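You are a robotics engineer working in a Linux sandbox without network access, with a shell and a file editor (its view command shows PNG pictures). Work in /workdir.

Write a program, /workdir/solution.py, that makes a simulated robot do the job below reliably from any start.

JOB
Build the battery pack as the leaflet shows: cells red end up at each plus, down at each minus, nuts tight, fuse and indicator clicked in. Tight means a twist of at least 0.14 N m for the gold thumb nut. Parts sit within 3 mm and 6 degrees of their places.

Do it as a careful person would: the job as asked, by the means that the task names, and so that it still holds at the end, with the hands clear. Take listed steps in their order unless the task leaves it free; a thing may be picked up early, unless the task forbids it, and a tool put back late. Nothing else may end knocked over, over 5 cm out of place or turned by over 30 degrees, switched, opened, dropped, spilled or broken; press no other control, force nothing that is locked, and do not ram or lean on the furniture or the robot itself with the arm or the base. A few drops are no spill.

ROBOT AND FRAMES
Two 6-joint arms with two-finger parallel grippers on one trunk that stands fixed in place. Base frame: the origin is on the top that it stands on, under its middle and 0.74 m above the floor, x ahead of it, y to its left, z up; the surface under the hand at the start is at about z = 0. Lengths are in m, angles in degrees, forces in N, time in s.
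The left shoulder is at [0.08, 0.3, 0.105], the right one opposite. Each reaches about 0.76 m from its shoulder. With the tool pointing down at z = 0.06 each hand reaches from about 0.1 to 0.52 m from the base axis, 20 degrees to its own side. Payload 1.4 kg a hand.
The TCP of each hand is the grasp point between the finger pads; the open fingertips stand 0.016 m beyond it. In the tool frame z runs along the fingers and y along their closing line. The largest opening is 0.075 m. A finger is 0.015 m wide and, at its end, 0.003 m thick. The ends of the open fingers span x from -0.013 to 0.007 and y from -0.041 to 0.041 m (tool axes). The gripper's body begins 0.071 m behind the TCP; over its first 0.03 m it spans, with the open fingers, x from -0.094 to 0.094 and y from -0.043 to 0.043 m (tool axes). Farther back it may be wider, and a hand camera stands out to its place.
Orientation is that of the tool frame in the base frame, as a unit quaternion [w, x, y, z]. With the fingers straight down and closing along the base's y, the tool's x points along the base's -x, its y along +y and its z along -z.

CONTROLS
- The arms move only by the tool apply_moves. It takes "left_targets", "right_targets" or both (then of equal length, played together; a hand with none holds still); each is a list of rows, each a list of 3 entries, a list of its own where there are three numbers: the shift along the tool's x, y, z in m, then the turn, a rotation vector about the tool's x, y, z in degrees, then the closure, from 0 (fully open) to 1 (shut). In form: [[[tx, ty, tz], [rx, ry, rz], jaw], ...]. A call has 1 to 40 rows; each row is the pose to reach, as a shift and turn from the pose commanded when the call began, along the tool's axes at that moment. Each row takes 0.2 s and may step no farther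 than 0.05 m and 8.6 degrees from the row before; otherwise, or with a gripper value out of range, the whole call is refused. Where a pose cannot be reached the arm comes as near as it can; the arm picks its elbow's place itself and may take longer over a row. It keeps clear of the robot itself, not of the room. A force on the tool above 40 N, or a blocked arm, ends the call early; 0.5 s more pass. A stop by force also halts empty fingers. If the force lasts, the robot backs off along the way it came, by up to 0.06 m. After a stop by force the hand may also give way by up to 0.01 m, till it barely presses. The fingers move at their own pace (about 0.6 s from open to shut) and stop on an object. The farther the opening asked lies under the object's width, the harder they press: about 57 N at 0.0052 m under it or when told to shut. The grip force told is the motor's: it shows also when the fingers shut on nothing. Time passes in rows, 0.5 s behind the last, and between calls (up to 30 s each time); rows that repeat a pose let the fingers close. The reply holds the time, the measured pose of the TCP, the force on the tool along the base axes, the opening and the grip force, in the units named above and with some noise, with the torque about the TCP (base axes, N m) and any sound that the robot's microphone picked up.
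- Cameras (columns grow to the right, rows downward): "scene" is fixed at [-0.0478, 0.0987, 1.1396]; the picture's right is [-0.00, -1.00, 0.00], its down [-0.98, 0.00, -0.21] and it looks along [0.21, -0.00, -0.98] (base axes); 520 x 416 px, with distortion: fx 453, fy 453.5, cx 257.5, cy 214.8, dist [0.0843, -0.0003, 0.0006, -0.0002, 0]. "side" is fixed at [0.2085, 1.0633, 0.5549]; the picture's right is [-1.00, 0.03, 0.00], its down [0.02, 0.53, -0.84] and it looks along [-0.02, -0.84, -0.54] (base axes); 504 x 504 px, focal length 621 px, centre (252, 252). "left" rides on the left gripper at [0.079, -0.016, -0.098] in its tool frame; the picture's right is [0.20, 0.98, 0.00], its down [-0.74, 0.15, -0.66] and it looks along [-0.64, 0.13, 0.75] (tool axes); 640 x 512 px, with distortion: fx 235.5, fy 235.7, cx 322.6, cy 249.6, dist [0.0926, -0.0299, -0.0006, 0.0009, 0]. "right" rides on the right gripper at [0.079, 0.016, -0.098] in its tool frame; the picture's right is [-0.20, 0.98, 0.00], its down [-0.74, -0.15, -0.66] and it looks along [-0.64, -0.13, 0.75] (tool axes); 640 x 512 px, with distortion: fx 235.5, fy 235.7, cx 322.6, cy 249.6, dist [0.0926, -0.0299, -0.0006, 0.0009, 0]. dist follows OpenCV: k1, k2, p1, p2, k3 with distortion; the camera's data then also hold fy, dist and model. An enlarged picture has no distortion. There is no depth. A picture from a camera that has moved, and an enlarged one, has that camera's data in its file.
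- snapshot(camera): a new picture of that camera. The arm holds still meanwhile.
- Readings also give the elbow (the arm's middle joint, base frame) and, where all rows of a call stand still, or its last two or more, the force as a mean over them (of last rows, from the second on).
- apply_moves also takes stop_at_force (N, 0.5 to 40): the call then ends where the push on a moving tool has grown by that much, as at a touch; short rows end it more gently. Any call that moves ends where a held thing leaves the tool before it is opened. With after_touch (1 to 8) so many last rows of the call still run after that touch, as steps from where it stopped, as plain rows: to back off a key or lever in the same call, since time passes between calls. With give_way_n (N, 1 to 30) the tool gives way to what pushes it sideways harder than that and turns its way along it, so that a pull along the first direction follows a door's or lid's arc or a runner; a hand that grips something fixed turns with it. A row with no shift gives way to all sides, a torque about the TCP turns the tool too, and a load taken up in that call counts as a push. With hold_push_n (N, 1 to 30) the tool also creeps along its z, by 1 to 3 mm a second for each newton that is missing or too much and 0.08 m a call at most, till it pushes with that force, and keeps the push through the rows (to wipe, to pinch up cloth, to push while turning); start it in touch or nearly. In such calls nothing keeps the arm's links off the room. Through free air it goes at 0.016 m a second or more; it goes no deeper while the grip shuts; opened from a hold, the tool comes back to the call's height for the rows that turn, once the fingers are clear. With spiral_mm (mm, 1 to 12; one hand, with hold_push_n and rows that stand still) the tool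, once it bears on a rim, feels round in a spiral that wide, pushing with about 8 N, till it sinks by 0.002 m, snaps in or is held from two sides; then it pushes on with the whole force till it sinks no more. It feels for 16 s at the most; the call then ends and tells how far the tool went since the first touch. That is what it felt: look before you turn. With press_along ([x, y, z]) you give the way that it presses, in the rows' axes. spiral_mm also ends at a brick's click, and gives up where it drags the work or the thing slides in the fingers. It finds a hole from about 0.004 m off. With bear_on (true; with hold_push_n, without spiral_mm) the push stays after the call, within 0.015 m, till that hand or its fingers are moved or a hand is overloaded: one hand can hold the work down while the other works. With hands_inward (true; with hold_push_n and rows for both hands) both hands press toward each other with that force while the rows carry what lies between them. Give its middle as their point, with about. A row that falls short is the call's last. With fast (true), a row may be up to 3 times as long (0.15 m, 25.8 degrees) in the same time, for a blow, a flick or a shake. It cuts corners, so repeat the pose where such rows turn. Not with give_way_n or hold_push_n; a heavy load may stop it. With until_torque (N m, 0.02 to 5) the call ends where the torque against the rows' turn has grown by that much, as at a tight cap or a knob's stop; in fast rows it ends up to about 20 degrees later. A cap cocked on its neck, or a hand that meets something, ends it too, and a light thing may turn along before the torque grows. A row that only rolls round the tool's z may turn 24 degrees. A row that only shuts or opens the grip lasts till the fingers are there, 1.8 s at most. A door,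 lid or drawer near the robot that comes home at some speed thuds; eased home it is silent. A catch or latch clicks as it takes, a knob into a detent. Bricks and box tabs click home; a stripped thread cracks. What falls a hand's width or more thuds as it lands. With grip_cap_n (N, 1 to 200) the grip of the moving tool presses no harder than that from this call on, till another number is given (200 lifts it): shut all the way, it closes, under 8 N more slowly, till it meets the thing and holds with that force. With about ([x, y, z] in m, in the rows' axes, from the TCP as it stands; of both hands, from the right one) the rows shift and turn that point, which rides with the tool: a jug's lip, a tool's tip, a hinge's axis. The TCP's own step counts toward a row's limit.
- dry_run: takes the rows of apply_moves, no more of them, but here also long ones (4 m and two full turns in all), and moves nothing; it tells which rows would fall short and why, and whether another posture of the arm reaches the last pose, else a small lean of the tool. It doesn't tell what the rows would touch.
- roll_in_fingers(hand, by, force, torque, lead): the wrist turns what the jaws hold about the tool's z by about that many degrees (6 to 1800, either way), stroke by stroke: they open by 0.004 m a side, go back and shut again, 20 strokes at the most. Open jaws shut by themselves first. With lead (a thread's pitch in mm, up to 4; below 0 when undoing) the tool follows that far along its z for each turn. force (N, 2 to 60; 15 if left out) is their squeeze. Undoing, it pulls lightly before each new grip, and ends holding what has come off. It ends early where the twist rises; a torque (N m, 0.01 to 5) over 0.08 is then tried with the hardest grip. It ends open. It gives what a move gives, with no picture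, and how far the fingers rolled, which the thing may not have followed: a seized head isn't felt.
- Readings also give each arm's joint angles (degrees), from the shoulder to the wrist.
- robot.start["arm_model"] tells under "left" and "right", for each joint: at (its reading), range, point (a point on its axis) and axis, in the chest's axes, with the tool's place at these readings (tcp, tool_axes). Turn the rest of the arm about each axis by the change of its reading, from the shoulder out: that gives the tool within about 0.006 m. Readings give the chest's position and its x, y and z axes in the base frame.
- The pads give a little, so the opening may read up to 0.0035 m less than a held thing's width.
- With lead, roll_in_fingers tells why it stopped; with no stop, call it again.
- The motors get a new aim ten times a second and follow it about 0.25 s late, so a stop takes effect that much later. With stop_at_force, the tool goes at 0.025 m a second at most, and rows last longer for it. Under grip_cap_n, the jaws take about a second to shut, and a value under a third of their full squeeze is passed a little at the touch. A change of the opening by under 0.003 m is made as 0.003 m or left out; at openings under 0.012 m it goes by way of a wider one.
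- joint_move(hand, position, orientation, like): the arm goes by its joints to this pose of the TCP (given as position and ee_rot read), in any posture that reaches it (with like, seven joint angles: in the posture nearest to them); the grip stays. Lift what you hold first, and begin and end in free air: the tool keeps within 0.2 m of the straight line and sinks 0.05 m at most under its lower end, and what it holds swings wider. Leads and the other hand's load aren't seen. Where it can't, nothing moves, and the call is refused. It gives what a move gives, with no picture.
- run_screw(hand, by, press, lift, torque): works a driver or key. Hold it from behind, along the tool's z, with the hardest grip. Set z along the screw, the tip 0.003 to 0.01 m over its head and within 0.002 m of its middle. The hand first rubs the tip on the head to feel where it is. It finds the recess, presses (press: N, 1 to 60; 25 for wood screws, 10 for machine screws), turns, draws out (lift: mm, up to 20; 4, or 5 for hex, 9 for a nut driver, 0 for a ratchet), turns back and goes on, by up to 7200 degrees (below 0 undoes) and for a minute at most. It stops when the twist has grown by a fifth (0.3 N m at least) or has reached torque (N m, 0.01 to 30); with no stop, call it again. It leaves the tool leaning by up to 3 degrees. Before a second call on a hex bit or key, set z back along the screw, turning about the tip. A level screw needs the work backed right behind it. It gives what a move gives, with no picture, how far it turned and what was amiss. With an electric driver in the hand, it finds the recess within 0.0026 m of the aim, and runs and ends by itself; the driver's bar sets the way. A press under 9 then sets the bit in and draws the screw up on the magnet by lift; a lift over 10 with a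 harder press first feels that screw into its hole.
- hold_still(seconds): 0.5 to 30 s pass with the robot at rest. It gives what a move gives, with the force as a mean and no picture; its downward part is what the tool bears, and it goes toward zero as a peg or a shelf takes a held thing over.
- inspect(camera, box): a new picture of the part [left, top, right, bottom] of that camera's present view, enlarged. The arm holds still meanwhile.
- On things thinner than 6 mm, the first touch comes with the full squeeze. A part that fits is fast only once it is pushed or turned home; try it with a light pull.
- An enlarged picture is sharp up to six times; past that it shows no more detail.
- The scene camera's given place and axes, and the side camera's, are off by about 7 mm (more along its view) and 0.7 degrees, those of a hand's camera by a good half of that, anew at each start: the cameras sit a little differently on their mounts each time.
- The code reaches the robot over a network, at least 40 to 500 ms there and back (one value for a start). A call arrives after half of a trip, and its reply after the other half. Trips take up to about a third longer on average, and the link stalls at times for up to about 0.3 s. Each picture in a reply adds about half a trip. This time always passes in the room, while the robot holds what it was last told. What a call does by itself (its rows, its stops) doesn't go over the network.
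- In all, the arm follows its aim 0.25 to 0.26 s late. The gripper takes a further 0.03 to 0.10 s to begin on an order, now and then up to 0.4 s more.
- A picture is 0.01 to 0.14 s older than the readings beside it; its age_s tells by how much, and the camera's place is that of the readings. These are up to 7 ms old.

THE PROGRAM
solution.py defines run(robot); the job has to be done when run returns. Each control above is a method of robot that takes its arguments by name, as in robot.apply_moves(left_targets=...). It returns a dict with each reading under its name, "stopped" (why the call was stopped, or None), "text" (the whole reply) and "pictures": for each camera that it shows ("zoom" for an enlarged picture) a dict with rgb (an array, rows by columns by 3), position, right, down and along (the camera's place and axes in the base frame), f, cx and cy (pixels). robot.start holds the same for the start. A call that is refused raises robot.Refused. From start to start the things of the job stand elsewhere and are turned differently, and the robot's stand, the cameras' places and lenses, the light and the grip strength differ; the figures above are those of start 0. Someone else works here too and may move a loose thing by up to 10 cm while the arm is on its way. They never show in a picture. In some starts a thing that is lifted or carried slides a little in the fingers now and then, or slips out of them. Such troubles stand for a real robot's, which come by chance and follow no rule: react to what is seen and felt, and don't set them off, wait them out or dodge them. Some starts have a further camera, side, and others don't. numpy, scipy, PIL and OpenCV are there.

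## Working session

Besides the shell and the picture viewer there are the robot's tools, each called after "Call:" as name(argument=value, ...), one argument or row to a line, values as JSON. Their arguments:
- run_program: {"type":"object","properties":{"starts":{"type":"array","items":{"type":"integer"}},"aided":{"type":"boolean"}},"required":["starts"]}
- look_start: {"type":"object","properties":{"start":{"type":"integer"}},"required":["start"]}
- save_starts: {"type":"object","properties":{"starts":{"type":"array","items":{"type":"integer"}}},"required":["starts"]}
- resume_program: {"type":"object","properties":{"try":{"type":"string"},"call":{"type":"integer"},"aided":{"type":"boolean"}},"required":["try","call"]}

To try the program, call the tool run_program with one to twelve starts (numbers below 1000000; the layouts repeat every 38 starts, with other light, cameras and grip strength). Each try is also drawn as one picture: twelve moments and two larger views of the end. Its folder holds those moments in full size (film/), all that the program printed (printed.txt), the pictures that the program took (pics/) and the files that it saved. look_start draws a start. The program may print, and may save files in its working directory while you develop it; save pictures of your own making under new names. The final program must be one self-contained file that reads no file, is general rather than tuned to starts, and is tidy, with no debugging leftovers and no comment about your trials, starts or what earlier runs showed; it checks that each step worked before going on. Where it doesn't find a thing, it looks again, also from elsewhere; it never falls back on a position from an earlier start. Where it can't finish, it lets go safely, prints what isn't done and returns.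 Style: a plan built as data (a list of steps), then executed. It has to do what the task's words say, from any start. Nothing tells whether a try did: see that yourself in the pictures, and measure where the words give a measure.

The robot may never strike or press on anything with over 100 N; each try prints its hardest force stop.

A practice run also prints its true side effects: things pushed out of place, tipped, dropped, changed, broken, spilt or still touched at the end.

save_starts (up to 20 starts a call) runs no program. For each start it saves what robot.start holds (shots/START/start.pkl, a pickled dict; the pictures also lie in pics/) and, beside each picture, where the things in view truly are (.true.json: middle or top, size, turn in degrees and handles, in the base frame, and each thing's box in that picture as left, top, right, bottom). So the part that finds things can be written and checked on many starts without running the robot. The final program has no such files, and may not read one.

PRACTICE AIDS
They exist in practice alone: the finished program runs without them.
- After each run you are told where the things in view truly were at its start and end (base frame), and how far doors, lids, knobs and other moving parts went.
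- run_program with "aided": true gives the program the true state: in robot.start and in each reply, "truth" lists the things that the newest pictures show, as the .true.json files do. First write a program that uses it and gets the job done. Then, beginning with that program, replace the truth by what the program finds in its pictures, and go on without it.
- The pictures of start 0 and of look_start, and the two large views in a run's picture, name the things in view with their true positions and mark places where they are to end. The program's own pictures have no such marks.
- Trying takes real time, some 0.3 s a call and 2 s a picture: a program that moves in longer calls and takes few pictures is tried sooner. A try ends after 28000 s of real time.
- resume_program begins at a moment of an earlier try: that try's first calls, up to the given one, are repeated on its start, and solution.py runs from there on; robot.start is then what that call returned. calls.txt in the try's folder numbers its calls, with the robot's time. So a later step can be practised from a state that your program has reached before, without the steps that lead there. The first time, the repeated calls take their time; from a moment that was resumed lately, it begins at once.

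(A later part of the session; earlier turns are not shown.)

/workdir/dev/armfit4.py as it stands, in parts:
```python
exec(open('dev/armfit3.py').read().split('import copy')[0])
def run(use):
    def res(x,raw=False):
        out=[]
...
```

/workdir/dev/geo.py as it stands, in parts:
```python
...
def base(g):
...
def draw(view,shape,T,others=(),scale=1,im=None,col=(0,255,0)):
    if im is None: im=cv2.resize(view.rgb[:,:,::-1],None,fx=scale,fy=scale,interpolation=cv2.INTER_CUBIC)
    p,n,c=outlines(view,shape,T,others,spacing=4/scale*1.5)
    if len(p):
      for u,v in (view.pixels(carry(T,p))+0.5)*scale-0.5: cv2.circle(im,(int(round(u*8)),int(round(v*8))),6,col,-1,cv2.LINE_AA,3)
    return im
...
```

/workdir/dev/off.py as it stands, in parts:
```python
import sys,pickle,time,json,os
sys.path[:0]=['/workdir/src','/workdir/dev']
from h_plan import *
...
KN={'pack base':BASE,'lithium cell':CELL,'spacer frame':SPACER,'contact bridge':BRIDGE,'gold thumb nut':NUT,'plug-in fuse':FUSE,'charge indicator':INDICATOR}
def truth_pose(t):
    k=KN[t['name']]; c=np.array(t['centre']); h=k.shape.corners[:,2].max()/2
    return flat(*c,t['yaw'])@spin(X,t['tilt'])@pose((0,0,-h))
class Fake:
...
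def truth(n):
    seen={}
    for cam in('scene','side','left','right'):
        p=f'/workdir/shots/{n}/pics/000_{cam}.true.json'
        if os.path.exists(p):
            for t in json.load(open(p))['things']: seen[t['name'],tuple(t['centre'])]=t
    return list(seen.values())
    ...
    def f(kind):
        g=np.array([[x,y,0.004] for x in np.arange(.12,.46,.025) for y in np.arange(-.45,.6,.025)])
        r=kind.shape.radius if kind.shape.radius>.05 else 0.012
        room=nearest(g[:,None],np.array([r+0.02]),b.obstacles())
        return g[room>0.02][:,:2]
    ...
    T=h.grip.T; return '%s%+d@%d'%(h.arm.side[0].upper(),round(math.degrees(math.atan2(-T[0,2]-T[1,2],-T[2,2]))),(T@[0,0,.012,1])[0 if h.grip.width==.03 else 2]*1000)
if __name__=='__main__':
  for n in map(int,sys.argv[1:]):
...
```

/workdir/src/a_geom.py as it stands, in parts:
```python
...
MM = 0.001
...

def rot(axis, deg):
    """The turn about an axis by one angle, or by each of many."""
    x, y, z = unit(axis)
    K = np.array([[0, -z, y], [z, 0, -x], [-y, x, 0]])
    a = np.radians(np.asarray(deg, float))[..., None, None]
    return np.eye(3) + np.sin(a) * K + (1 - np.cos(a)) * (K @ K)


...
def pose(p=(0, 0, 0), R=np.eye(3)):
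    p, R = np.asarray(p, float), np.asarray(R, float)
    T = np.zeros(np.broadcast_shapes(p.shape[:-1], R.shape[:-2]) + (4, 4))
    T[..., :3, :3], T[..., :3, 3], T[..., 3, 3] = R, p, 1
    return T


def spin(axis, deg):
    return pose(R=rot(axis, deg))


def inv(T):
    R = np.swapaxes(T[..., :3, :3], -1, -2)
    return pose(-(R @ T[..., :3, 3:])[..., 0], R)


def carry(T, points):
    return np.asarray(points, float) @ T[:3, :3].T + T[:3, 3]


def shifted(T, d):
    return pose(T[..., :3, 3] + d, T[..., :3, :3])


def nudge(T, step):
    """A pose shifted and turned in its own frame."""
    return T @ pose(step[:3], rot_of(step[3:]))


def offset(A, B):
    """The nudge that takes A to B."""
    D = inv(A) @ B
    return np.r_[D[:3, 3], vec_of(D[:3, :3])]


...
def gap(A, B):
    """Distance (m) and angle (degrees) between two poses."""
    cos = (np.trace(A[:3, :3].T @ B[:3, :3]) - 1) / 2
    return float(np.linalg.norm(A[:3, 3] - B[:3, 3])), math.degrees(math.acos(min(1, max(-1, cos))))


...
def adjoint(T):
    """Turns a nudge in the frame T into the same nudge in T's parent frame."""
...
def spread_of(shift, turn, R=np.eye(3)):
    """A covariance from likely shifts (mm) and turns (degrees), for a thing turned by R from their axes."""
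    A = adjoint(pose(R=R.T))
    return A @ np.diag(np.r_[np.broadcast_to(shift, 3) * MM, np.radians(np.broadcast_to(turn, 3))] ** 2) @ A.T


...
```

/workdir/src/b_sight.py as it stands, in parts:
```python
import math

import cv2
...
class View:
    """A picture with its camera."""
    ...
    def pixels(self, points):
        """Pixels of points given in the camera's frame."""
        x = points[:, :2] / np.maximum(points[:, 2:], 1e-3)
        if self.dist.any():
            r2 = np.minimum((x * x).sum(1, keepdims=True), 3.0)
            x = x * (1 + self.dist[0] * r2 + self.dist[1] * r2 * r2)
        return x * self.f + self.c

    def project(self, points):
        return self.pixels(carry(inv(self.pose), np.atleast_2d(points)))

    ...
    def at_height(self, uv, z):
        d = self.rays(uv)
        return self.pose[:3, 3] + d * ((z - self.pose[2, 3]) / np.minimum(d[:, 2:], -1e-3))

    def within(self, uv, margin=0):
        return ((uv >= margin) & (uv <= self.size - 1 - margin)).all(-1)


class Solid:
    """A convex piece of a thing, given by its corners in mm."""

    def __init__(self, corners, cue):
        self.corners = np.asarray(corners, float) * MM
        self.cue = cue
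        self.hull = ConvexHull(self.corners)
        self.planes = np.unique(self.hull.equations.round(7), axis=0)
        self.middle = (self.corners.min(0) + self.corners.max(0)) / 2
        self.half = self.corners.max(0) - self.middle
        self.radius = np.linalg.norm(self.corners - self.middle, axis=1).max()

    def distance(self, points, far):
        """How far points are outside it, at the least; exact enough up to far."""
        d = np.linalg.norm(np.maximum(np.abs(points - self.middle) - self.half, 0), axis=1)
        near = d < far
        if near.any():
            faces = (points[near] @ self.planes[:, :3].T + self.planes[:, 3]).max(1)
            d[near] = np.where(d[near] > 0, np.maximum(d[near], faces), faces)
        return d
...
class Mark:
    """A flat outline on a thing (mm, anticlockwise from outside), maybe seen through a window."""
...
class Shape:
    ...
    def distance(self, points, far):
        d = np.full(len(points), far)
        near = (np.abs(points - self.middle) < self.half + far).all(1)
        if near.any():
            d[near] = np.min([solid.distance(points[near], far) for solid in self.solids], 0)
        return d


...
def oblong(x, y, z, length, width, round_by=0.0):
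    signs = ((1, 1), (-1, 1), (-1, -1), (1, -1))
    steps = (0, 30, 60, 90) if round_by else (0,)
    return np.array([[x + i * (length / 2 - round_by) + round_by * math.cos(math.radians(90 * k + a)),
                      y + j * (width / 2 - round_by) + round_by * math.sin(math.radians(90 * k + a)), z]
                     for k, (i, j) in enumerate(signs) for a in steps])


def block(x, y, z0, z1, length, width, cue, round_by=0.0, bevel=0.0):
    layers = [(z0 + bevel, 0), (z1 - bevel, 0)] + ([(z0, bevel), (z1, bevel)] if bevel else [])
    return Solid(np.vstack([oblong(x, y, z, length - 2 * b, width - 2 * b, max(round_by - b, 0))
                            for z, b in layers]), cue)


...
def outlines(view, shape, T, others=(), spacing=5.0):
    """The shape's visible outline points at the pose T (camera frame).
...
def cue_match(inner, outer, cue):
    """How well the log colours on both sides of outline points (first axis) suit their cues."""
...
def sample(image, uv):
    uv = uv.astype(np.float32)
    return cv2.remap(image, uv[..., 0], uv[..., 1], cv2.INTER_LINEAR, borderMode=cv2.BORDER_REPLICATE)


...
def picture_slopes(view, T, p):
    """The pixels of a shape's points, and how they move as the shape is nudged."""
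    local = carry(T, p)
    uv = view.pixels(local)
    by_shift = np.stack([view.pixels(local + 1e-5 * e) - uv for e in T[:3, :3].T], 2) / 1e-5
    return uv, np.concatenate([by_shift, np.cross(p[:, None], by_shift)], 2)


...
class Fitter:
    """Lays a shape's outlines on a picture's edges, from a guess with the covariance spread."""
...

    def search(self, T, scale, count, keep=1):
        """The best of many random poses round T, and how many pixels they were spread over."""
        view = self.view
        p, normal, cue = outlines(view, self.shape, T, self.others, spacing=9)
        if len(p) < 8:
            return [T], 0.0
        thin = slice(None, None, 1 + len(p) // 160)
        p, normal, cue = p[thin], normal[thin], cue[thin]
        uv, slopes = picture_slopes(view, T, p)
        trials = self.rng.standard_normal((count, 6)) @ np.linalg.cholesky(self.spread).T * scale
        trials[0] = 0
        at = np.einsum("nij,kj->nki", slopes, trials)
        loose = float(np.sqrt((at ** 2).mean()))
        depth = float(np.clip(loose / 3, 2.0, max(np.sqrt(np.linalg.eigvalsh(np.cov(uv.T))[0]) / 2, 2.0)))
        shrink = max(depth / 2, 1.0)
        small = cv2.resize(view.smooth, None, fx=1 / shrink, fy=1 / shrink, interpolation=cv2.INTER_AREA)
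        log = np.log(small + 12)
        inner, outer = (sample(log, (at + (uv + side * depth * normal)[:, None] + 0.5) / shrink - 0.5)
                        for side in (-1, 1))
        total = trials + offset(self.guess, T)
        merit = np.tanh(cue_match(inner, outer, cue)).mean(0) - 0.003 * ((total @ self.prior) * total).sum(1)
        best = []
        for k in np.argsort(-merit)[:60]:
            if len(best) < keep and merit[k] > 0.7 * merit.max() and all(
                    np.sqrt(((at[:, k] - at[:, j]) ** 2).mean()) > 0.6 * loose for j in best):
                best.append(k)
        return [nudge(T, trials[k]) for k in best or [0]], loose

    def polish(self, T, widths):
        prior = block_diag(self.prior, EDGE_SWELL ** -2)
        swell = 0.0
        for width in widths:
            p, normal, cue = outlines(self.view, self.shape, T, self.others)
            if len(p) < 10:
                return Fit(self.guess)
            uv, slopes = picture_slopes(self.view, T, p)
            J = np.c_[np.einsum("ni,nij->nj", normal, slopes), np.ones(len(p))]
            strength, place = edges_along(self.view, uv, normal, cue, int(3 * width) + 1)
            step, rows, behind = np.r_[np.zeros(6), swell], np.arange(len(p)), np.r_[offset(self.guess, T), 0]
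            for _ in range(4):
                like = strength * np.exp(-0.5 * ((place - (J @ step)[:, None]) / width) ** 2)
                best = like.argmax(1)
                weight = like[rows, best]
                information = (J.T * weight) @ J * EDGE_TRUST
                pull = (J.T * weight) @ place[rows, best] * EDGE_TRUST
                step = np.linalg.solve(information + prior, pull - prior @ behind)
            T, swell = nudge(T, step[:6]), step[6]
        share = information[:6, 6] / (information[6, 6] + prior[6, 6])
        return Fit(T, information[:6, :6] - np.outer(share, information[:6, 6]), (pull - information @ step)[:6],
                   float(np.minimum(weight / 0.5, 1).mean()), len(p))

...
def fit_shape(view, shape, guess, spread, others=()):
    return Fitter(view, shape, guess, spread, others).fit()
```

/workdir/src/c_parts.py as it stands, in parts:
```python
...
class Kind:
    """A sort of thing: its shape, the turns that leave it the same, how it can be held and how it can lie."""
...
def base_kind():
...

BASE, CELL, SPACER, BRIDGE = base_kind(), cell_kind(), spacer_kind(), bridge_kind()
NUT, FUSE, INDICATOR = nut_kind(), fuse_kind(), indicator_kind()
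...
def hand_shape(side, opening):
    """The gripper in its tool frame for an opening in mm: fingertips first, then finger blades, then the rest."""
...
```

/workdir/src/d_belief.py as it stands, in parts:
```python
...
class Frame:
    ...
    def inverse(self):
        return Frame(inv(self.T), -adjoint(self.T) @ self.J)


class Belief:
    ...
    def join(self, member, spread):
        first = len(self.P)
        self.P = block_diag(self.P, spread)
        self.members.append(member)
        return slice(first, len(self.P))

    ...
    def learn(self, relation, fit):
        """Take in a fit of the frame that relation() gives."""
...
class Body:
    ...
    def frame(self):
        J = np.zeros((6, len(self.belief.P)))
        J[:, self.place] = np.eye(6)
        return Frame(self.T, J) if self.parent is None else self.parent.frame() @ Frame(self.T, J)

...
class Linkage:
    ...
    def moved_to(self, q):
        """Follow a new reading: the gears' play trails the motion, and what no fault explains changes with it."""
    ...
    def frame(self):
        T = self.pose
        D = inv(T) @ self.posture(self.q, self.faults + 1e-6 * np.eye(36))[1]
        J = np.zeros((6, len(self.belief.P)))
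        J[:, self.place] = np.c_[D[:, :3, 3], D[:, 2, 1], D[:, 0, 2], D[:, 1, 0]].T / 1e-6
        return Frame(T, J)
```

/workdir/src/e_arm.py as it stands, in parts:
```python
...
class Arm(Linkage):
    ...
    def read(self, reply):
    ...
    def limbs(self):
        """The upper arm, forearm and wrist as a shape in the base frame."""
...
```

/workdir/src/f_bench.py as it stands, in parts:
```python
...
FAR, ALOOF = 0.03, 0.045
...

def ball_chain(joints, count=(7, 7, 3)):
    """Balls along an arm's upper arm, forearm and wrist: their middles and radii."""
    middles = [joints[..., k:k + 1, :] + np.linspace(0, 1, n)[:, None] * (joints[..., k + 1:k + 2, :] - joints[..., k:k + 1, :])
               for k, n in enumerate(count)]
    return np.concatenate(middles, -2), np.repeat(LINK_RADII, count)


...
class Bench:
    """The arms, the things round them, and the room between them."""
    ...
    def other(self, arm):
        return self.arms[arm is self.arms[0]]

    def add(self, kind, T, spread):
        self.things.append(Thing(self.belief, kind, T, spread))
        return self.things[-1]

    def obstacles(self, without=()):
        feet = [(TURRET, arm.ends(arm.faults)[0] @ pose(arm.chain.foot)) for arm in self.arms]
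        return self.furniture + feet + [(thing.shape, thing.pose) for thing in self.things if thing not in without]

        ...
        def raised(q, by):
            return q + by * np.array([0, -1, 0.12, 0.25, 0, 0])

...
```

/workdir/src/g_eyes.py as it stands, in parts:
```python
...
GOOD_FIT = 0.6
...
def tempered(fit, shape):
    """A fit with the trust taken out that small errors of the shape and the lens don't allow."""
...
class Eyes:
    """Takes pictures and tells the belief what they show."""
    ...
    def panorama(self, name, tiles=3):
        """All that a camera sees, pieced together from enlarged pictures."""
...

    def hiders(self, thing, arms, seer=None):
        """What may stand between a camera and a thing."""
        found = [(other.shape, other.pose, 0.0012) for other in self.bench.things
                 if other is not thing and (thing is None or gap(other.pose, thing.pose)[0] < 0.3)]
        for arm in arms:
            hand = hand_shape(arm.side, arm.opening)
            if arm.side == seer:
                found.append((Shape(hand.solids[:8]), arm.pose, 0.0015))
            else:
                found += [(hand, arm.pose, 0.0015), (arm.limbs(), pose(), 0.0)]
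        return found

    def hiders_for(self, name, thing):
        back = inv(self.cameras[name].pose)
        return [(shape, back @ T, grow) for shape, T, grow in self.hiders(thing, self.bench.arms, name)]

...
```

View /workdir/view/a.jpg

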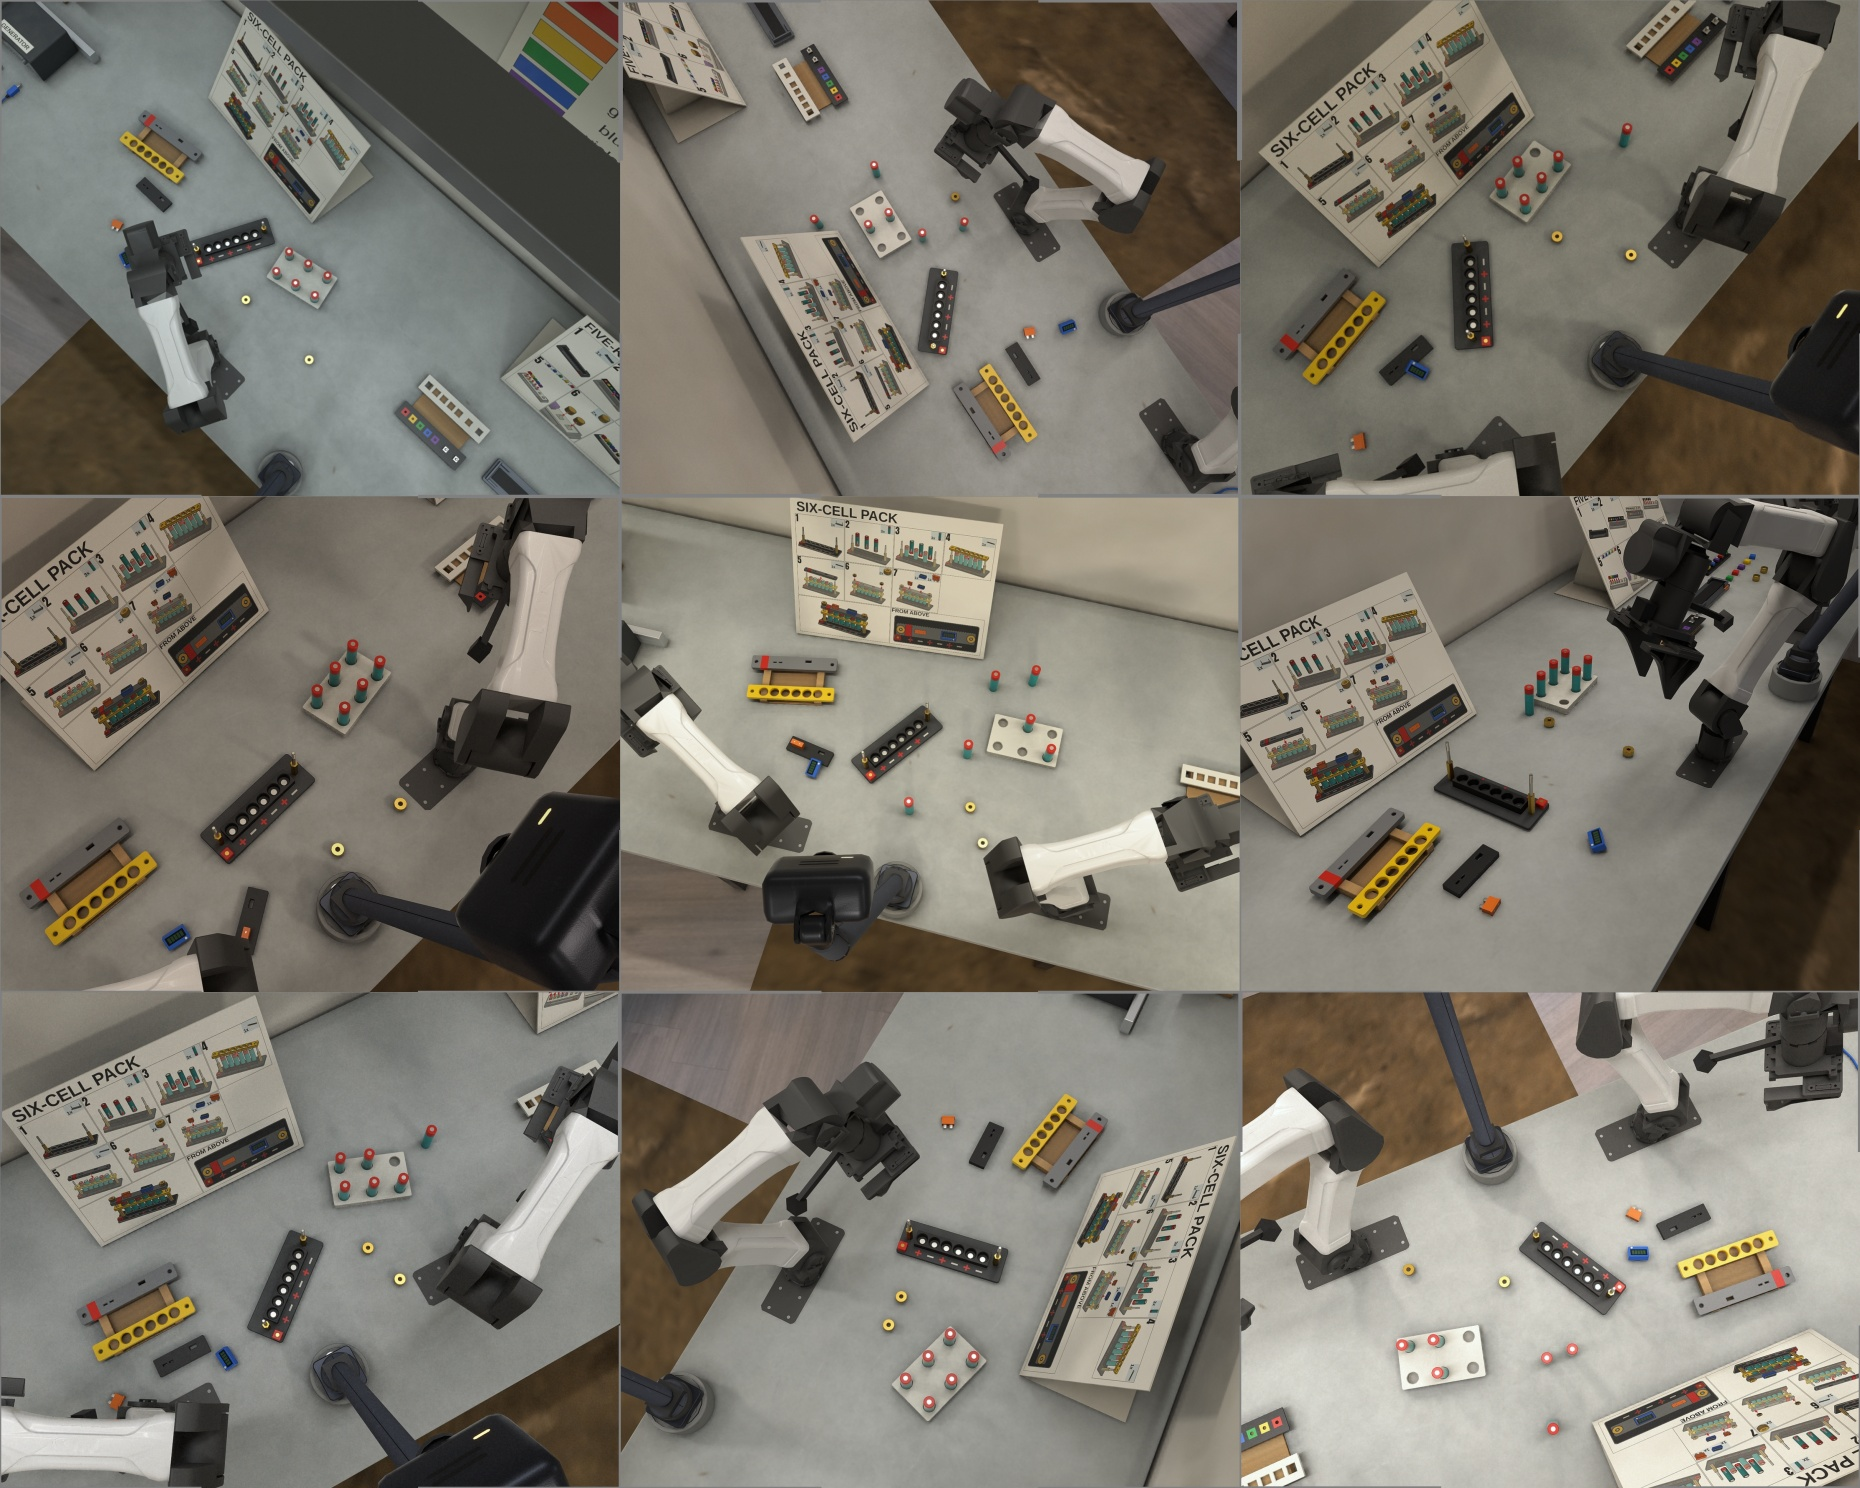

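```bash
cd /workdir; python3 - <<'E'
import re
p='src/b_sight.py'; s=open(p).read()
s=s.replace('''    def within(self, uv, margin=0):
        return ((uv >= margin) & (uv <= self.size - 1 - margin)).all(-1)
''','''    def within(self, uv, margin=0):
        return ((uv >= margin) & (uv <= self.size - 1 - margin)).all(-1)

    def around(self, uv, reach):
        """The part of the view within so many pixels of a pixel."""
        (left, top), (right, bottom) = np.clip([uv - reach, uv + reach], 0, self.size).astype(int)
        part = copy.copy(self)
        part.smooth, part.c = self.smooth[top:bottom, left:right], self.c - [left, top]
        part.size = np.array([right - left, bottom - top])
        return part

    def covered(self, shapes):
        """The pixels that shapes cover; each comes with its pose and a margin."""
        mask = np.zeros(self.size[::-1], np.uint8)
        for shape, T, grow in shapes:
            for solid in shape.solids:
                local = carry(inv(self.pose) @ T, solid.corners)
                if local[:, 2].min() > 0.02:
                    hull = cv2.convexHull(np.clip(self.pixels(local), -9999, 9999).astype(np.int32))
                    cv2.fillConvexPoly(mask, hull, 1)
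                    cv2.polylines(mask, [hull], True, 1, int(2 * grow * self.f[0] / local[:, 2].mean()) + 1)
        return mask > 0
''')
s=s.replace('import math\n','import copy\nimport math\n',1)
old=s[s.index('    def search(self, T, scale, count, keep=1):'):s.index('    def polish(self')]
new='''    def scatter(self, T, scale, count):
        """Random nudges of the pose T, how well each suits the picture, and how each moves the outline's pixels."""
        view = self.view
        p, normal, cue = outlines(view, self.shape, T, self.others, spacing=6)
        if len(p) < 8:
            return np.zeros((1, 6)), np.zeros(1), np.zeros((1, 1, 2))
        thin = slice(None, None, 1 + len(p) // 160)
        p, normal, cue = p[thin], normal[thin], cue[thin]
        uv, slopes = picture_slopes(view, T, p)
        trials = self.rng.standard_normal((count, 6)) @ np.linalg.cholesky(self.spread).T * scale
        trials[0] = 0
        at = np.swapaxes(slopes @ trials.T, 1, 2)
        depth = float(np.clip(rms(at) / 3, 2.0, max(np.sqrt(np.linalg.eigvalsh(np.cov(uv.T))[0]) / 2, 2.0)))
        shrink = max(depth / 2, 1.0)
        small = cv2.resize(view.smooth, None, fx=1 / shrink, fy=1 / shrink, interpolation=cv2.INTER_AREA)
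        log = np.log(small + 12)
        inner, outer = (sample(log, (at + (uv + side * depth * normal)[:, None] + 0.5) / shrink - 0.5)
                        for side in (-1, 1))
        total = trials + offset(self.guess, T)
        return trials, np.tanh(cue_match(inner, outer, cue)).mean(0) - 0.003 * ((total @ self.prior) * total).sum(1), at

    def search(self, T, scale, count, keep=1):
        """The best of many random poses round T, and how many pixels they were spread over."""
        trials, merit, at = self.scatter(T, scale, count)
        best, loose = [], rms(at)
        for k in np.argsort(-merit)[:60]:
            if len(best) < keep and merit[k] > 0.7 * merit.max() and all(rms(at[:, k] - at[:, j]) > 0.6 * loose for j in best):
                best.append(k)
        return [nudge(T, trials[k]) for k in best or [0]], loose

'''
s=s.replace(old,new)
open(p,'w').write(s)
p='src/a_geom.py'; s=open(p).read()
s=s.replace('''def rot(axis, deg):''','''def rms(values):
    return float(np.sqrt(np.mean(np.square(values))))


def rot(axis, deg):''',1)
open(p,'w').write(s)

p='src/c_parts.py'; s=open(p).read()
s=s.replace('''BASE, CELL, SPACER, BRIDGE = base_kind()''','''def leaflet_kind():
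    def patch(left, right, low, high, cue):
        return Mark(on_leaflet(oblong((left + right) / 2, (low + high) / 2, 0, right - left, high - low)), cue)

    wedge = Solid([[x, y, z] for x in (-210, 210) for y, z in ((-96.5, 0), (96.5, 265), (96.5, 0))], "none")
    marks = [patch(-210, 210, 0, 328, "any"), patch(8, 193, 14, 84, "dark"), patch(111, 146, 36.6, 60, "any"),
             patch(54, 78.5, 42.6, 54.4, "orange"), patch(34, 47, 33, 65, "red")]
    return Kind("leaflet", Shape([wedge], marks))


def on_leaflet(points):
    """Points on the leaflet's sloping sheet, from their places across it and up it."""
    return np.asarray(points, float) @ rot(X, 53.9).T + [0, -96.5, 0]


LEAFLET = leaflet_kind()
TRAY = Kind("cell tray", Shape([block(0, 0, 0, 16, 144, 88, "bright", 3)]), 180)
HOLDER = Kind("fuse holder", Shape([block(0, 0, 0, 10, 96, 32, "dark", 2)]), 180)
REST = Kind("rest", Shape([block(0, 0, 0, 6, 132, 104, "none")] + [block(x, 0, 0, 16, 16, 104, "none") for x in (-58, 58)]), 180)
BASE, CELL, SPACER, BRIDGE = base_kind()''')
open(p,'w').write(s)
E
cat > src/i_find.py <<'E'
from scipy import ndimage

from h_plan import *

# ------------------------------------------------------- finding the things

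HUES = {"red": (-14, 11), "orange": (11, 33), "yellow": (33, 70), "blue": (198, 245)}
REST_HEIGHT, REST_SPAN, IN_TRAY, IN_HOLDER = 0.016, 0.07, 0.004, 0.003

# What the job needs: the kind, how many, and the spots that give it away (colour, place on it in mm, area in mm2).
INVENTORY = [
    (LEAFLET, 1, [("orange", on_leaflet([66, 48.5, 0]), 40, 700), ("red", on_leaflet([40.5, 49, 0]), 60, 900)]),
    (BASE, 1, [("red", (-88, -22, 15), 60, 700), ("dark", (0, 0, 12), 5000, 22000)]),
    (BRIDGE, 1, [("red", (-64, 0, 8), 150, 1200)]),
    (SPACER, 1, [("yellow", (0, 0, 6), 1200, 9000)]),
    (TRAY, 1, [("bright", (0, 0, 16), 3000, 18000), ("red", (52, 27, 63), 60, 700), ("red", (52, -27, 63), 60, 700),
               ("red", (0, 27, 63), 60, 700)]),
    (CELL, 6, [("red", (0, 0, 60), 50, 800)]),
    (INDICATOR, 1, [("blue", (0, 0, 13), 100, 1500)]),
    (FUSE, 1, [("orange", (0, 0, 15.5), 60, 800)]),
    (HOLDER, 1, [("dark", (0, 0, 8), 1200, 6000)]),
    (NUT, 2, [("yellow", (0, 0, 9), 30, 700), ("dark", (0, 0, 13), 8, 150), ("bright", (0, 0, 13), 60, 600)]),
]


def on_bench(points):
    return (points[..., 0] > 0.01) & (points[..., 0] < 0.66) & (np.abs(points[..., 1]) < 0.98)


def tints(view):
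    """The picture's hue, saturation and value, with the table's colour taken as white."""
    uv = view.project(GROUND[GROUND[..., 0] < 0.5])
    column, row = uv[view.within(uv)].astype(int).T
    table = np.median(view.smooth[row, column], 0) if len(row) else view.smooth.mean((0, 1))
    return np.moveaxis(cv2.cvtColor(view.smooth / table, cv2.COLOR_RGB2HSV), 2, 0)


def spots_in(view):
    """For each colour, the middles of its patches and their areas (square radians)."""
    hue, saturation, value = tints(view)
    coarse = ndimage.median_filter(value[::16, ::16], 21)
    level = value / cv2.resize(coarse, value.shape[::-1])
    masks = {name: ((hue - low) % 360 < high - low) & (saturation > 0.3) & (value > 0.15) for name, (low, high) in HUES.items()}
    masks.update(dark=(level < 0.6) & (saturation < 0.5), bright=level > 1.12)
    spots = {}
    for name, mask in masks.items():
        mask = cv2.morphologyEx(mask.astype(np.uint8), cv2.MORPH_OPEN, np.ones((3, 3)))
        _, _, stats, middles = cv2.connectedComponentsWithStats(mask)
        spots[name] = (middles[1:], stats[1:, cv2.CC_STAT_AREA] / view.f.prod())
    return spots


def lying_spread(kind, T, shift, yaw, firm=True):
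    """How a thing on the bench may be off a pose: by a shift (mm) and a yaw (degrees), and a little in its lie."""
    rise, lean = (2.0, 5.0) if kind in (FUSE, INDICATOR) or not firm else (1.0 if kind is CELL else 0.5, 0.3)
    upright = kind.round and abs(T[2, 2]) > 0.9
    return spread_of((shift, shift, rise), (lean, lean, 0.01 if upright else yaw), T[:3, :3])


class Sighting:
    def __init__(self, view, fit, share):
        self.view, self.fit, self.share = view, fit, share
        self.pose = view.pose @ fit.T


class Finder:
    """Finds things in wide views by their colours and outlines."""

    def __init__(self, bench, eyes):
        self.bench, self.eyes = bench, eyes

    def outlook(self, name):
        view = self.eyes.panorama(name)
        view.arms = [(shape, T, 0.012) for shape, T, _ in self.eyes.arm_hiders(self.bench.arms, name)]
        view.spots = spots_in(view)
        return view

    def wanting(self, kind, count):
        return count - len(self.bench.all_of(kind))

    def missing(self):
        return [kind for kind, count, _ in INVENTORY if self.wanting(kind, count)]

    def hiders(self, view, thing=None):
        found = [(other.shape, other.pose, 0.001) for other in self.bench.things if other is not thing] + view.arms
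        return [(shape, inv(view.pose) @ T, grow) for shape, T, grow in found]

    def lies(self, kind):
        """The poses, but for place and yaw, in which a kind of thing may be met."""
        lies = list(kind.rests)
        if kind in (SPACER, BRIDGE):
            lies += [raised(rest, REST_HEIGHT) for rest in kind.rests]
        return lies + [pose(IN_HOLDER * Z)] * (kind is FUSE)

    def guesses(self, view, kind, point, uv):
        """Poses that put a point of a thing at a pixel."""
        step = min(0.016 / kind.shape.radius * 57.3, 30)
        for lie in self.lies(kind):
            upright = kind.round and abs(lie[2, 2]) > 0.9
            for yaw in [-96, -90, -84] if kind is LEAFLET else [0] if upright else np.arange(0, 360, step):
                T = spin(Z, yaw) @ lie
                T = shifted(T, view.at_height(uv, carry(T, point)[2])[0] - carry(T, point))
                if kind is CELL and upright and any(tray.shape.distance(carry(inv(tray.pose), [T[:3, 3] * [1, 1, 0] + 0.01 * Z]), FAR)[0] < 0
                                                    for tray in self.bench.all_of(TRAY)):
                    T = raised(T, IN_TRAY)
                A = adjoint(pose(point))
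                yield T, A @ lying_spread(kind, T, 2 + 30 * min(kind.shape.radius, 0.1), 3 if kind is LEAFLET else step / 3) @ A.T

    def sightings(self, view, kind, clue, count):
        """Fits of a kind of thing at those spots of a view that suit it best."""
        colour, point, least, most = clue
        point, (middles, areas) = np.array(point) * MM, view.spots[colour]
        if not len(middles):
            return []
        places = view.at_height(middles, point[2])
        far = np.linalg.norm(places - view.pose[:3, 3], axis=1)
        taken = view.covered([(thing.shape, thing.pose, 0.002) for thing in self.bench.things if thing.kind not in (TRAY, HOLDER, REST)])
        free = ~taken[middles[:, 1].astype(int), middles[:, 0].astype(int)]
        sizes = areas * far ** 2 / MM ** 2
        hiders, options = self.hiders(view), []
        for k in np.flatnonzero(on_bench(places) & free & (sizes > least) & (sizes < most)):
            part = view.around(middles[k], (2 * kind.shape.radius + 0.02) * view.f[0] / far[k] + 10)
            trials = []
            for T, spread in self.guesses(view, kind, point, middles[k]):
                fitter = Fitter(part, kind.shape, inv(view.pose) @ T, spread)
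                trials.append((fitter.scatter(fitter.guess, 1.0, 120)[1].max(), fitter))
            options += sorted(trials, key=lambda trial: -trial[0])[:3]
        found = []
        for _, fitter in sorted(options, key=lambda option: -option[0])[:3 * count + 6]:
            fit = fit_shape(fitter.view, kind.shape, fitter.guess, 2 * fitter.spread, hiders)
            share = fit.count / max(len(outlines(fitter.view, kind.shape, fit.T)[0]), 1)
            found.append(Sighting(view, fit, share))
        return found

    def clashes(self, kind, T):
        """Whether a thing at that pose would be inside another."""
        inside = carry(T, kind.shape.middle + 0.3 * (kind.shape.corners - kind.shape.middle))
        return any(other.shape.distance(carry(inv(other.pose), inside), FAR).min() < -0.002 for other in self.bench.things)

    def take_in(self, kind, sighting):
        camera, T = self.eyes.cameras[sighting.view.name], sighting.view.pose @ sighting.fit.T
        thing = self.bench.add(kind, T, lying_spread(kind, T, 40, 20))
        self.bench.belief.learn(lambda: camera.frame().inverse() @ thing.frame(), tempered(sighting.fit, kind.shape))
        return thing

    def search(self, views):
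        """Look in the views for all that is still wanting."""
        for kind, count, clues in INVENTORY:
            for clue in clues:
                if self.wanting(kind, count):
                    for view in views:
                        view.pose = self.eyes.cameras[view.name].pose
                    found = [sighting for view in views for sighting in self.sightings(view, kind, clue, self.wanting(kind, count))]
                    found.sort(key=lambda sighting: -sighting.fit.score * min(sighting.share, 0.9))
                    self.note(kind, clue, found)
                    for sighting in found:
                        if (self.wanting(kind, count) and sighting.fit.score > GOOD_FIT and sighting.share > 0.5
                                and not self.clashes(kind, sighting.pose)):
                            self.take_in(kind, sighting)

    def note(self, *_):
        pass
E
python3 - <<'E'
p='/workdir/src/f_bench.py'; s=open(p).read()
s=s.replace('''def ball_chain(''','''GRID = 0.01
GROUND = np.stack(np.meshgrid(np.arange(0, 0.8, GRID), np.arange(-1, 1, GRID), [0.0], indexing="ij"), -1)[:, :, 0]


def ball_chain(''',1)
s=s.replace('''    def obstacles(self, without=()):''','''    def all_of(self, kind):
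        return [thing for thing in self.things if thing.kind is kind]

    def obstacles(self, without=()):''',1)
open(p,'w').write(s)
p='/workdir/src/g_eyes.py'; s=open(p).read()
old=s[s.index('    def hiders(self, thing, arms'):s.index('    def hiders_for')]
new='''    def arm_hiders(self, arms, seer=None):
        found = []
        for arm in arms:
            hand = hand_shape(arm.side, arm.opening)
            if arm.side == seer:
                found.append((Shape(hand.solids[:8]), arm.pose, 0.0015))
            else:
                found += [(hand, arm.pose, 0.0015), (arm.limbs(), pose(), 0.0)]
        return found

    def hiders(self, thing, arms, seer=None):
        """What may stand between a camera and a thing: shapes with their poses and margins."""
        return [(other.shape, other.pose, 0.0012) for other in self.bench.things
                if other is not thing and gap(other.pose, thing.pose)[0] < 0.3] + self.arm_hiders(arms, seer)

'''
s=s.replace(old,new)
open(p,'w').write(s)
E
cat > dev/fnd.py <<'E'
import sys,pickle,time,glob
sys.path[:0]=['/workdir/src','/workdir/dev']
from i_find import *
from off import KN,truth_pose
from geo import draw
np.set_printoptions(precision=2,suppress=True,linewidth=170)
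class R: pass
def load(n):
    d=pickle.load(open(glob.glob(f'/workdir/runs/03[01]_start{n}/pan.pkl')[-1] if n!=30 else '/workdir/runs/031_start30/pan.pkl','rb'))
    r=R(); r.start=d['start']; b=Bench(r); e=Eyes(b); f=Finder(b,e); views=[]
    for p in d['pans']:
        for a,q in zip(b.arms,p['q']): a.moved_to(q)
        x,y,z,pos=p['told'][:3].T
        v=View(dict(rgb=p['rgb'],position=pos,right=x,down=y,along=z,f=p['f'][0],cx=p['c'][0],cy=p['c'][1])); v.name='scene'
        e.panorama=lambda name,v=v:v
        views.append(f.outlook('scene'))
    return d,b,e,f,views
def report(b,truth):
    out=[]; errs=[]
    for t in truth:
        if t['name'] in KN:
            k=KN[t['name']]; T=truth_pose(t); c=carry(T,k.shape.middle)
            th=min(b.all_of(k),key=lambda th:np.linalg.norm(carry(th.pose,k.shape.middle)-c),default=None)
            if th is None: out.append('NO '+k.name); continue
            errs.append((k,carry(th.pose,k.shape.middle)-c,min(gap(th.pose@w,T)[1] for w in k.twins)))
    m=np.median([e for _,e,_ in errs],0)*[1,1,0]
    for k,e,a in errs:
        if np.linalg.norm(e-m)>0.008 or a>10: out.append('%s %s %.0f'%(k.name,(e-m)*1000,a))
    return 'shift %s '%(m*1000)+'; '.join(out)
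if __name__=='__main__':
  V='-v' in sys.argv
  for n in [int(a) for a in sys.argv[1:] if a!='-v']:
    t0=time.time(); d,b,e,f,views=load(n); tt=[time.time()]
    def note(kind,clue,found):
        seen=[]; o=[]
        for s in found:
            c=carry(s.pose,kind.shape.middle); dup=any(np.linalg.norm(c-x)<.012 for x in seen); seen.append(c)
            if not dup or len(seen)==2: o.append(('(%.2f)'%s.fit.score) if dup else '%.2f/%.1f@%.2f,%.2f'%(s.fit.score,s.share,*c[:2]))
        if V: print('  ',kind.name,clue[0],'%.1fs'%(time.time()-tt[0]),' '.join(o[:9]))
        tt[0]=time.time()
    f.note=note; f.search(views)
    print(n,'%.0fs'%(time.time()-t0),[k.name for k in f.missing()],report(b,d['truth']),flush=True)
    v=views[-1]; v.pose=e.cameras['scene'].pose; im=None
    for th in b.things: im=draw(v,th.shape,inv(v.pose)@th.pose,f.hiders(v,th),im=im)
    cv2.imwrite(f'/workdir/view/f{n}.jpg',im)
E
export OMP_NUM_THREADS=1; python3 dev/fnd.py -v 1 35
```

```text
   leaflet orange 4.2s 0.60/1.0@0.60,0.18 (0.59) 0.33/1.0@0.66,0.23 0.25/1.0@0.42,0.41 0.24/1.0@0.41,0.40 0.23/1.0@0.41,0.36 0.20/1.0@0.33,0.40 0.20/1.0@0.33,0.42
   base red 13.3s 0.89/1.0@0.24,0.07 (0.89) 0.56/1.0@0.25,0.09 0.52/1.0@0.27,0.11 0.40/1.0@0.28,0.13 0.32/1.0@0.32,-0.59
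   bridge red 13.1s 0.96/1.0@0.40,0.30 (0.96) 0.95/1.0@0.40,0.29 0.59/1.0@0.29,-0.58 0.50/1.0@0.44,-0.16 0.49/1.0@0.44,-0.17 0.39/1.4@0.23,-0.56 0.39/1.0@0.38,-0.14 0.19/1.0@0.23,-0.55
   spacer yellow 1.5s 0.75/1.0@0.33,0.29 (0.73) 0.72/1.0@0.33,0.30
   cell tray bright 1.8s 1.00/1.0@0.40,-0.17 (1.00) 0.55/1.0@0.43,0.75 0.49/1.0@0.43,0.77 0.69/0.4@0.02,-0.09 0.32/0.7@0.19,0.67 0.30/0.6@0.17,0.68
   cell red 1.5s 0.87/1.0@0.31,-0.14 (0.84) 0.96/0.8@0.36,-0.21 0.81/1.0@0.28,-0.35 0.91/0.8@0.43,-0.18 0.96/0.7@0.45,-0.13 0.92/0.8@0.38,-0.16 0.55/1.0@0.29,-0.50 0.51/1.0@0.29,-0.53
   indicator blue 1.4s 0.96/1.0@0.23,0.22 (0.96) 0.62/1.0@0.20,0.73 0.44/1.1@0.16,0.74 0.43/1.0@0.16,0.72
   fuse orange 0.8s 1.00/1.0@0.26,0.36 (1.00) 0.81/1.0@0.31,-0.51
   fuse holder dark 0.8s 1.00/0.9@0.27,0.33 (1.00) 0.69/1.0@0.40,0.78
   nut yellow 0.6s 1.00/1.0@0.15,-0.09 (0.97) 0.89/1.0@0.29,-0.53 0.43/1.0@0.49,0.83
1 40s [] shift [-3.17  3.69 -0.  ] bridge [ -0.41   8.3  -15.89] 180; nut [-126.44  142.18   -0.51] 6
   leaflet orange 4.4s 0.79/1.0@0.61,0.18 (0.79) 0.52/1.0@0.62,0.39 0.38/1.0@0.65,0.37 0.32/1.0@0.43,0.43 0.32/1.0@0.43,0.39
   base red 17.0s 0.91/1.0@0.25,0.05 (0.91) 0.56/1.0@0.21,0.03 0.23/1.0@0.30,-0.60 0.23/1.0@0.28,-0.59
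   bridge red 15.8s 0.96/1.0@0.41,0.32 (0.96) 0.95/1.0@0.41,0.31 0.66/1.0@0.29,-0.59 0.63/1.0@0.29,-0.58 0.63/1.0@0.30,-0.57 0.62/1.0@0.30,-0.58 0.45/1.0@0.27,-0.23 0.42/1.0@0.27,-0.23
   spacer yellow 1.6s 0.72/1.0@0.34,0.32 (0.72) 0.71/1.0@0.34,0.32
   cell tray bright 1.9s 0.96/1.0@0.31,-0.22 (0.96) 0.59/1.0@0.31,-0.20 0.54/1.0@0.31,-0.19 0.40/1.0@0.36,-0.54 0.00/0.0@0.07,0.72
   cell red 2.5s 0.81/1.0@0.49,-0.09 (0.81) 0.80/1.0@0.38,-0.06 0.88/0.8@0.28,-0.22 0.90/0.8@0.33,-0.23 0.89/0.8@0.27,-0.27 0.76/1.0@0.39,-0.01 0.54/1.0@0.29,-0.55 0.37/1.0@0.30,-0.50
   indicator blue 1.3s 0.99/1.0@0.28,0.17 (0.99) 0.54/1.0@0.04,0.72 0.47/1.0@0.30,-0.58 0.00/0.0@0.10,0.71
   fuse orange 1.9s 0.95/1.0@0.21,0.20 (0.95) 0.78/0.9@0.38,-0.56 0.69/1.1@0.38,-0.58
   fuse holder dark 0.8s 1.00/1.0@0.26,0.27 (1.00) 0.55/1.0@0.30,-0.55 0.42/1.0@0.30,-0.53 0.00/0.0@0.10,-0.51
   nut yellow 1.3s 1.00/1.0@0.23,-0.07 (1.00) 0.96/1.0@0.14,-0.22 0.52/1.0@0.30,-0.54 0.42/1.0@0.32,-0.52 0.29/1.0@0.38,-0.54 0.24/1.0@0.36,-0.56
35 49s [] shift [ 2.96 -3.73 -0.  ] spacer [ -2.46   5.05 -15.7 ] 1; bridge [ -0.64   6.93 -15.97] 180
```

```bash
cd /workdir; export OMP_NUM_THREADS=1; python3 - <<'E'
import sys; sys.path[:0]=['src','dev']
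from off import *
import collections
D=collections.defaultdict(list)
for n in range(38):
    T=truth(n); base=[t for t in T if t['name']=='pack base']
    if not base: print('no base',n); continue
    c=np.array(base[0]['centre'][:2])
    for t in T: D[t['name']].append((np.linalg.norm(np.array(t['centre'][:2])-c),t['centre'][0],t['centre'][1]-c[1],t['tilt'],t['yaw']))
for k,v in D.items():
    v=np.array(v); print(k,len(v),v.min(0),v.max(0))
E
```

```text
pack base 38 [   0.      0.18    0.      0.   -174.  ] [  0.     0.37   0.     0.   177.  ]
lithium cell 228 [   0.08    0.16   -0.41    0.   -176.  ] [  0.42   0.51  -0.06   0.   161.  ]
spacer frame 38 [   0.14    0.23    0.09    0.   -122.  ] [  0.34   0.38   0.32   0.   -76.  ]
contact bridge 38 [   0.19    0.3     0.09    0.   -122.  ] [  0.36   0.45   0.31   0.   -76.  ]
gold thumb nut 76 [   0.08    0.05   -0.33    0.   -175.  ] [  0.36   0.36   0.02   0.   178.  ]
plug-in fuse 38 [   0.16    0.07    0.13    0.   -180.  ] [  0.41   0.26   0.36  88.   178.  ]
charge indicator 38 [   0.08    0.08   -0.05   19.   -173.  ] [  0.31   0.36   0.28  24.   169.  ]
switch plate 7 [  0.6    0.37  -0.66   0.   -90.  ] [  0.66   0.37  -0.6    0.   -90.  ]
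plate rest 4 [  0.6    0.33  -0.64   0.   -90.  ] [  0.64   0.33  -0.6    0.   -90.  ]
keypad board 2 [  0.6    0.29  -0.62   0.   -90.  ] [  0.62   0.29  -0.6    0.   -90.  ]
frame rest 32 [   0.16    0.26    0.09    0.   -122.  ] [  0.35   0.42   0.31   0.   -76.  ]
cell block 32 [   0.17    0.27   -0.35    0.   -125.  ] [  0.36   0.42  -0.13   0.   -64.  ]
fuse holder 30 [   0.16    0.18    0.15    0.   -112.  ] [  0.29   0.28   0.28   0.   -68.  ]
signal generator 1 [  0.7    0.33   0.7    0.   -90.  ] [  0.7    0.33   0.7    0.   -90.  ]
blue plug 1 [  0.67   0.2    0.66  90.   -90.  ] [  0.67   0.2    0.66  90.   -90.  ]
leaflet 4 [  0.32   0.5   -0.96   0.   -90.  ] [  1.     0.59   0.11   0.   -84.  ]
keypad case 1 [  0.96   0.33  -0.96   0.   -90.  ] [  0.96   0.33  -0.96   0.   -90.  ]
```

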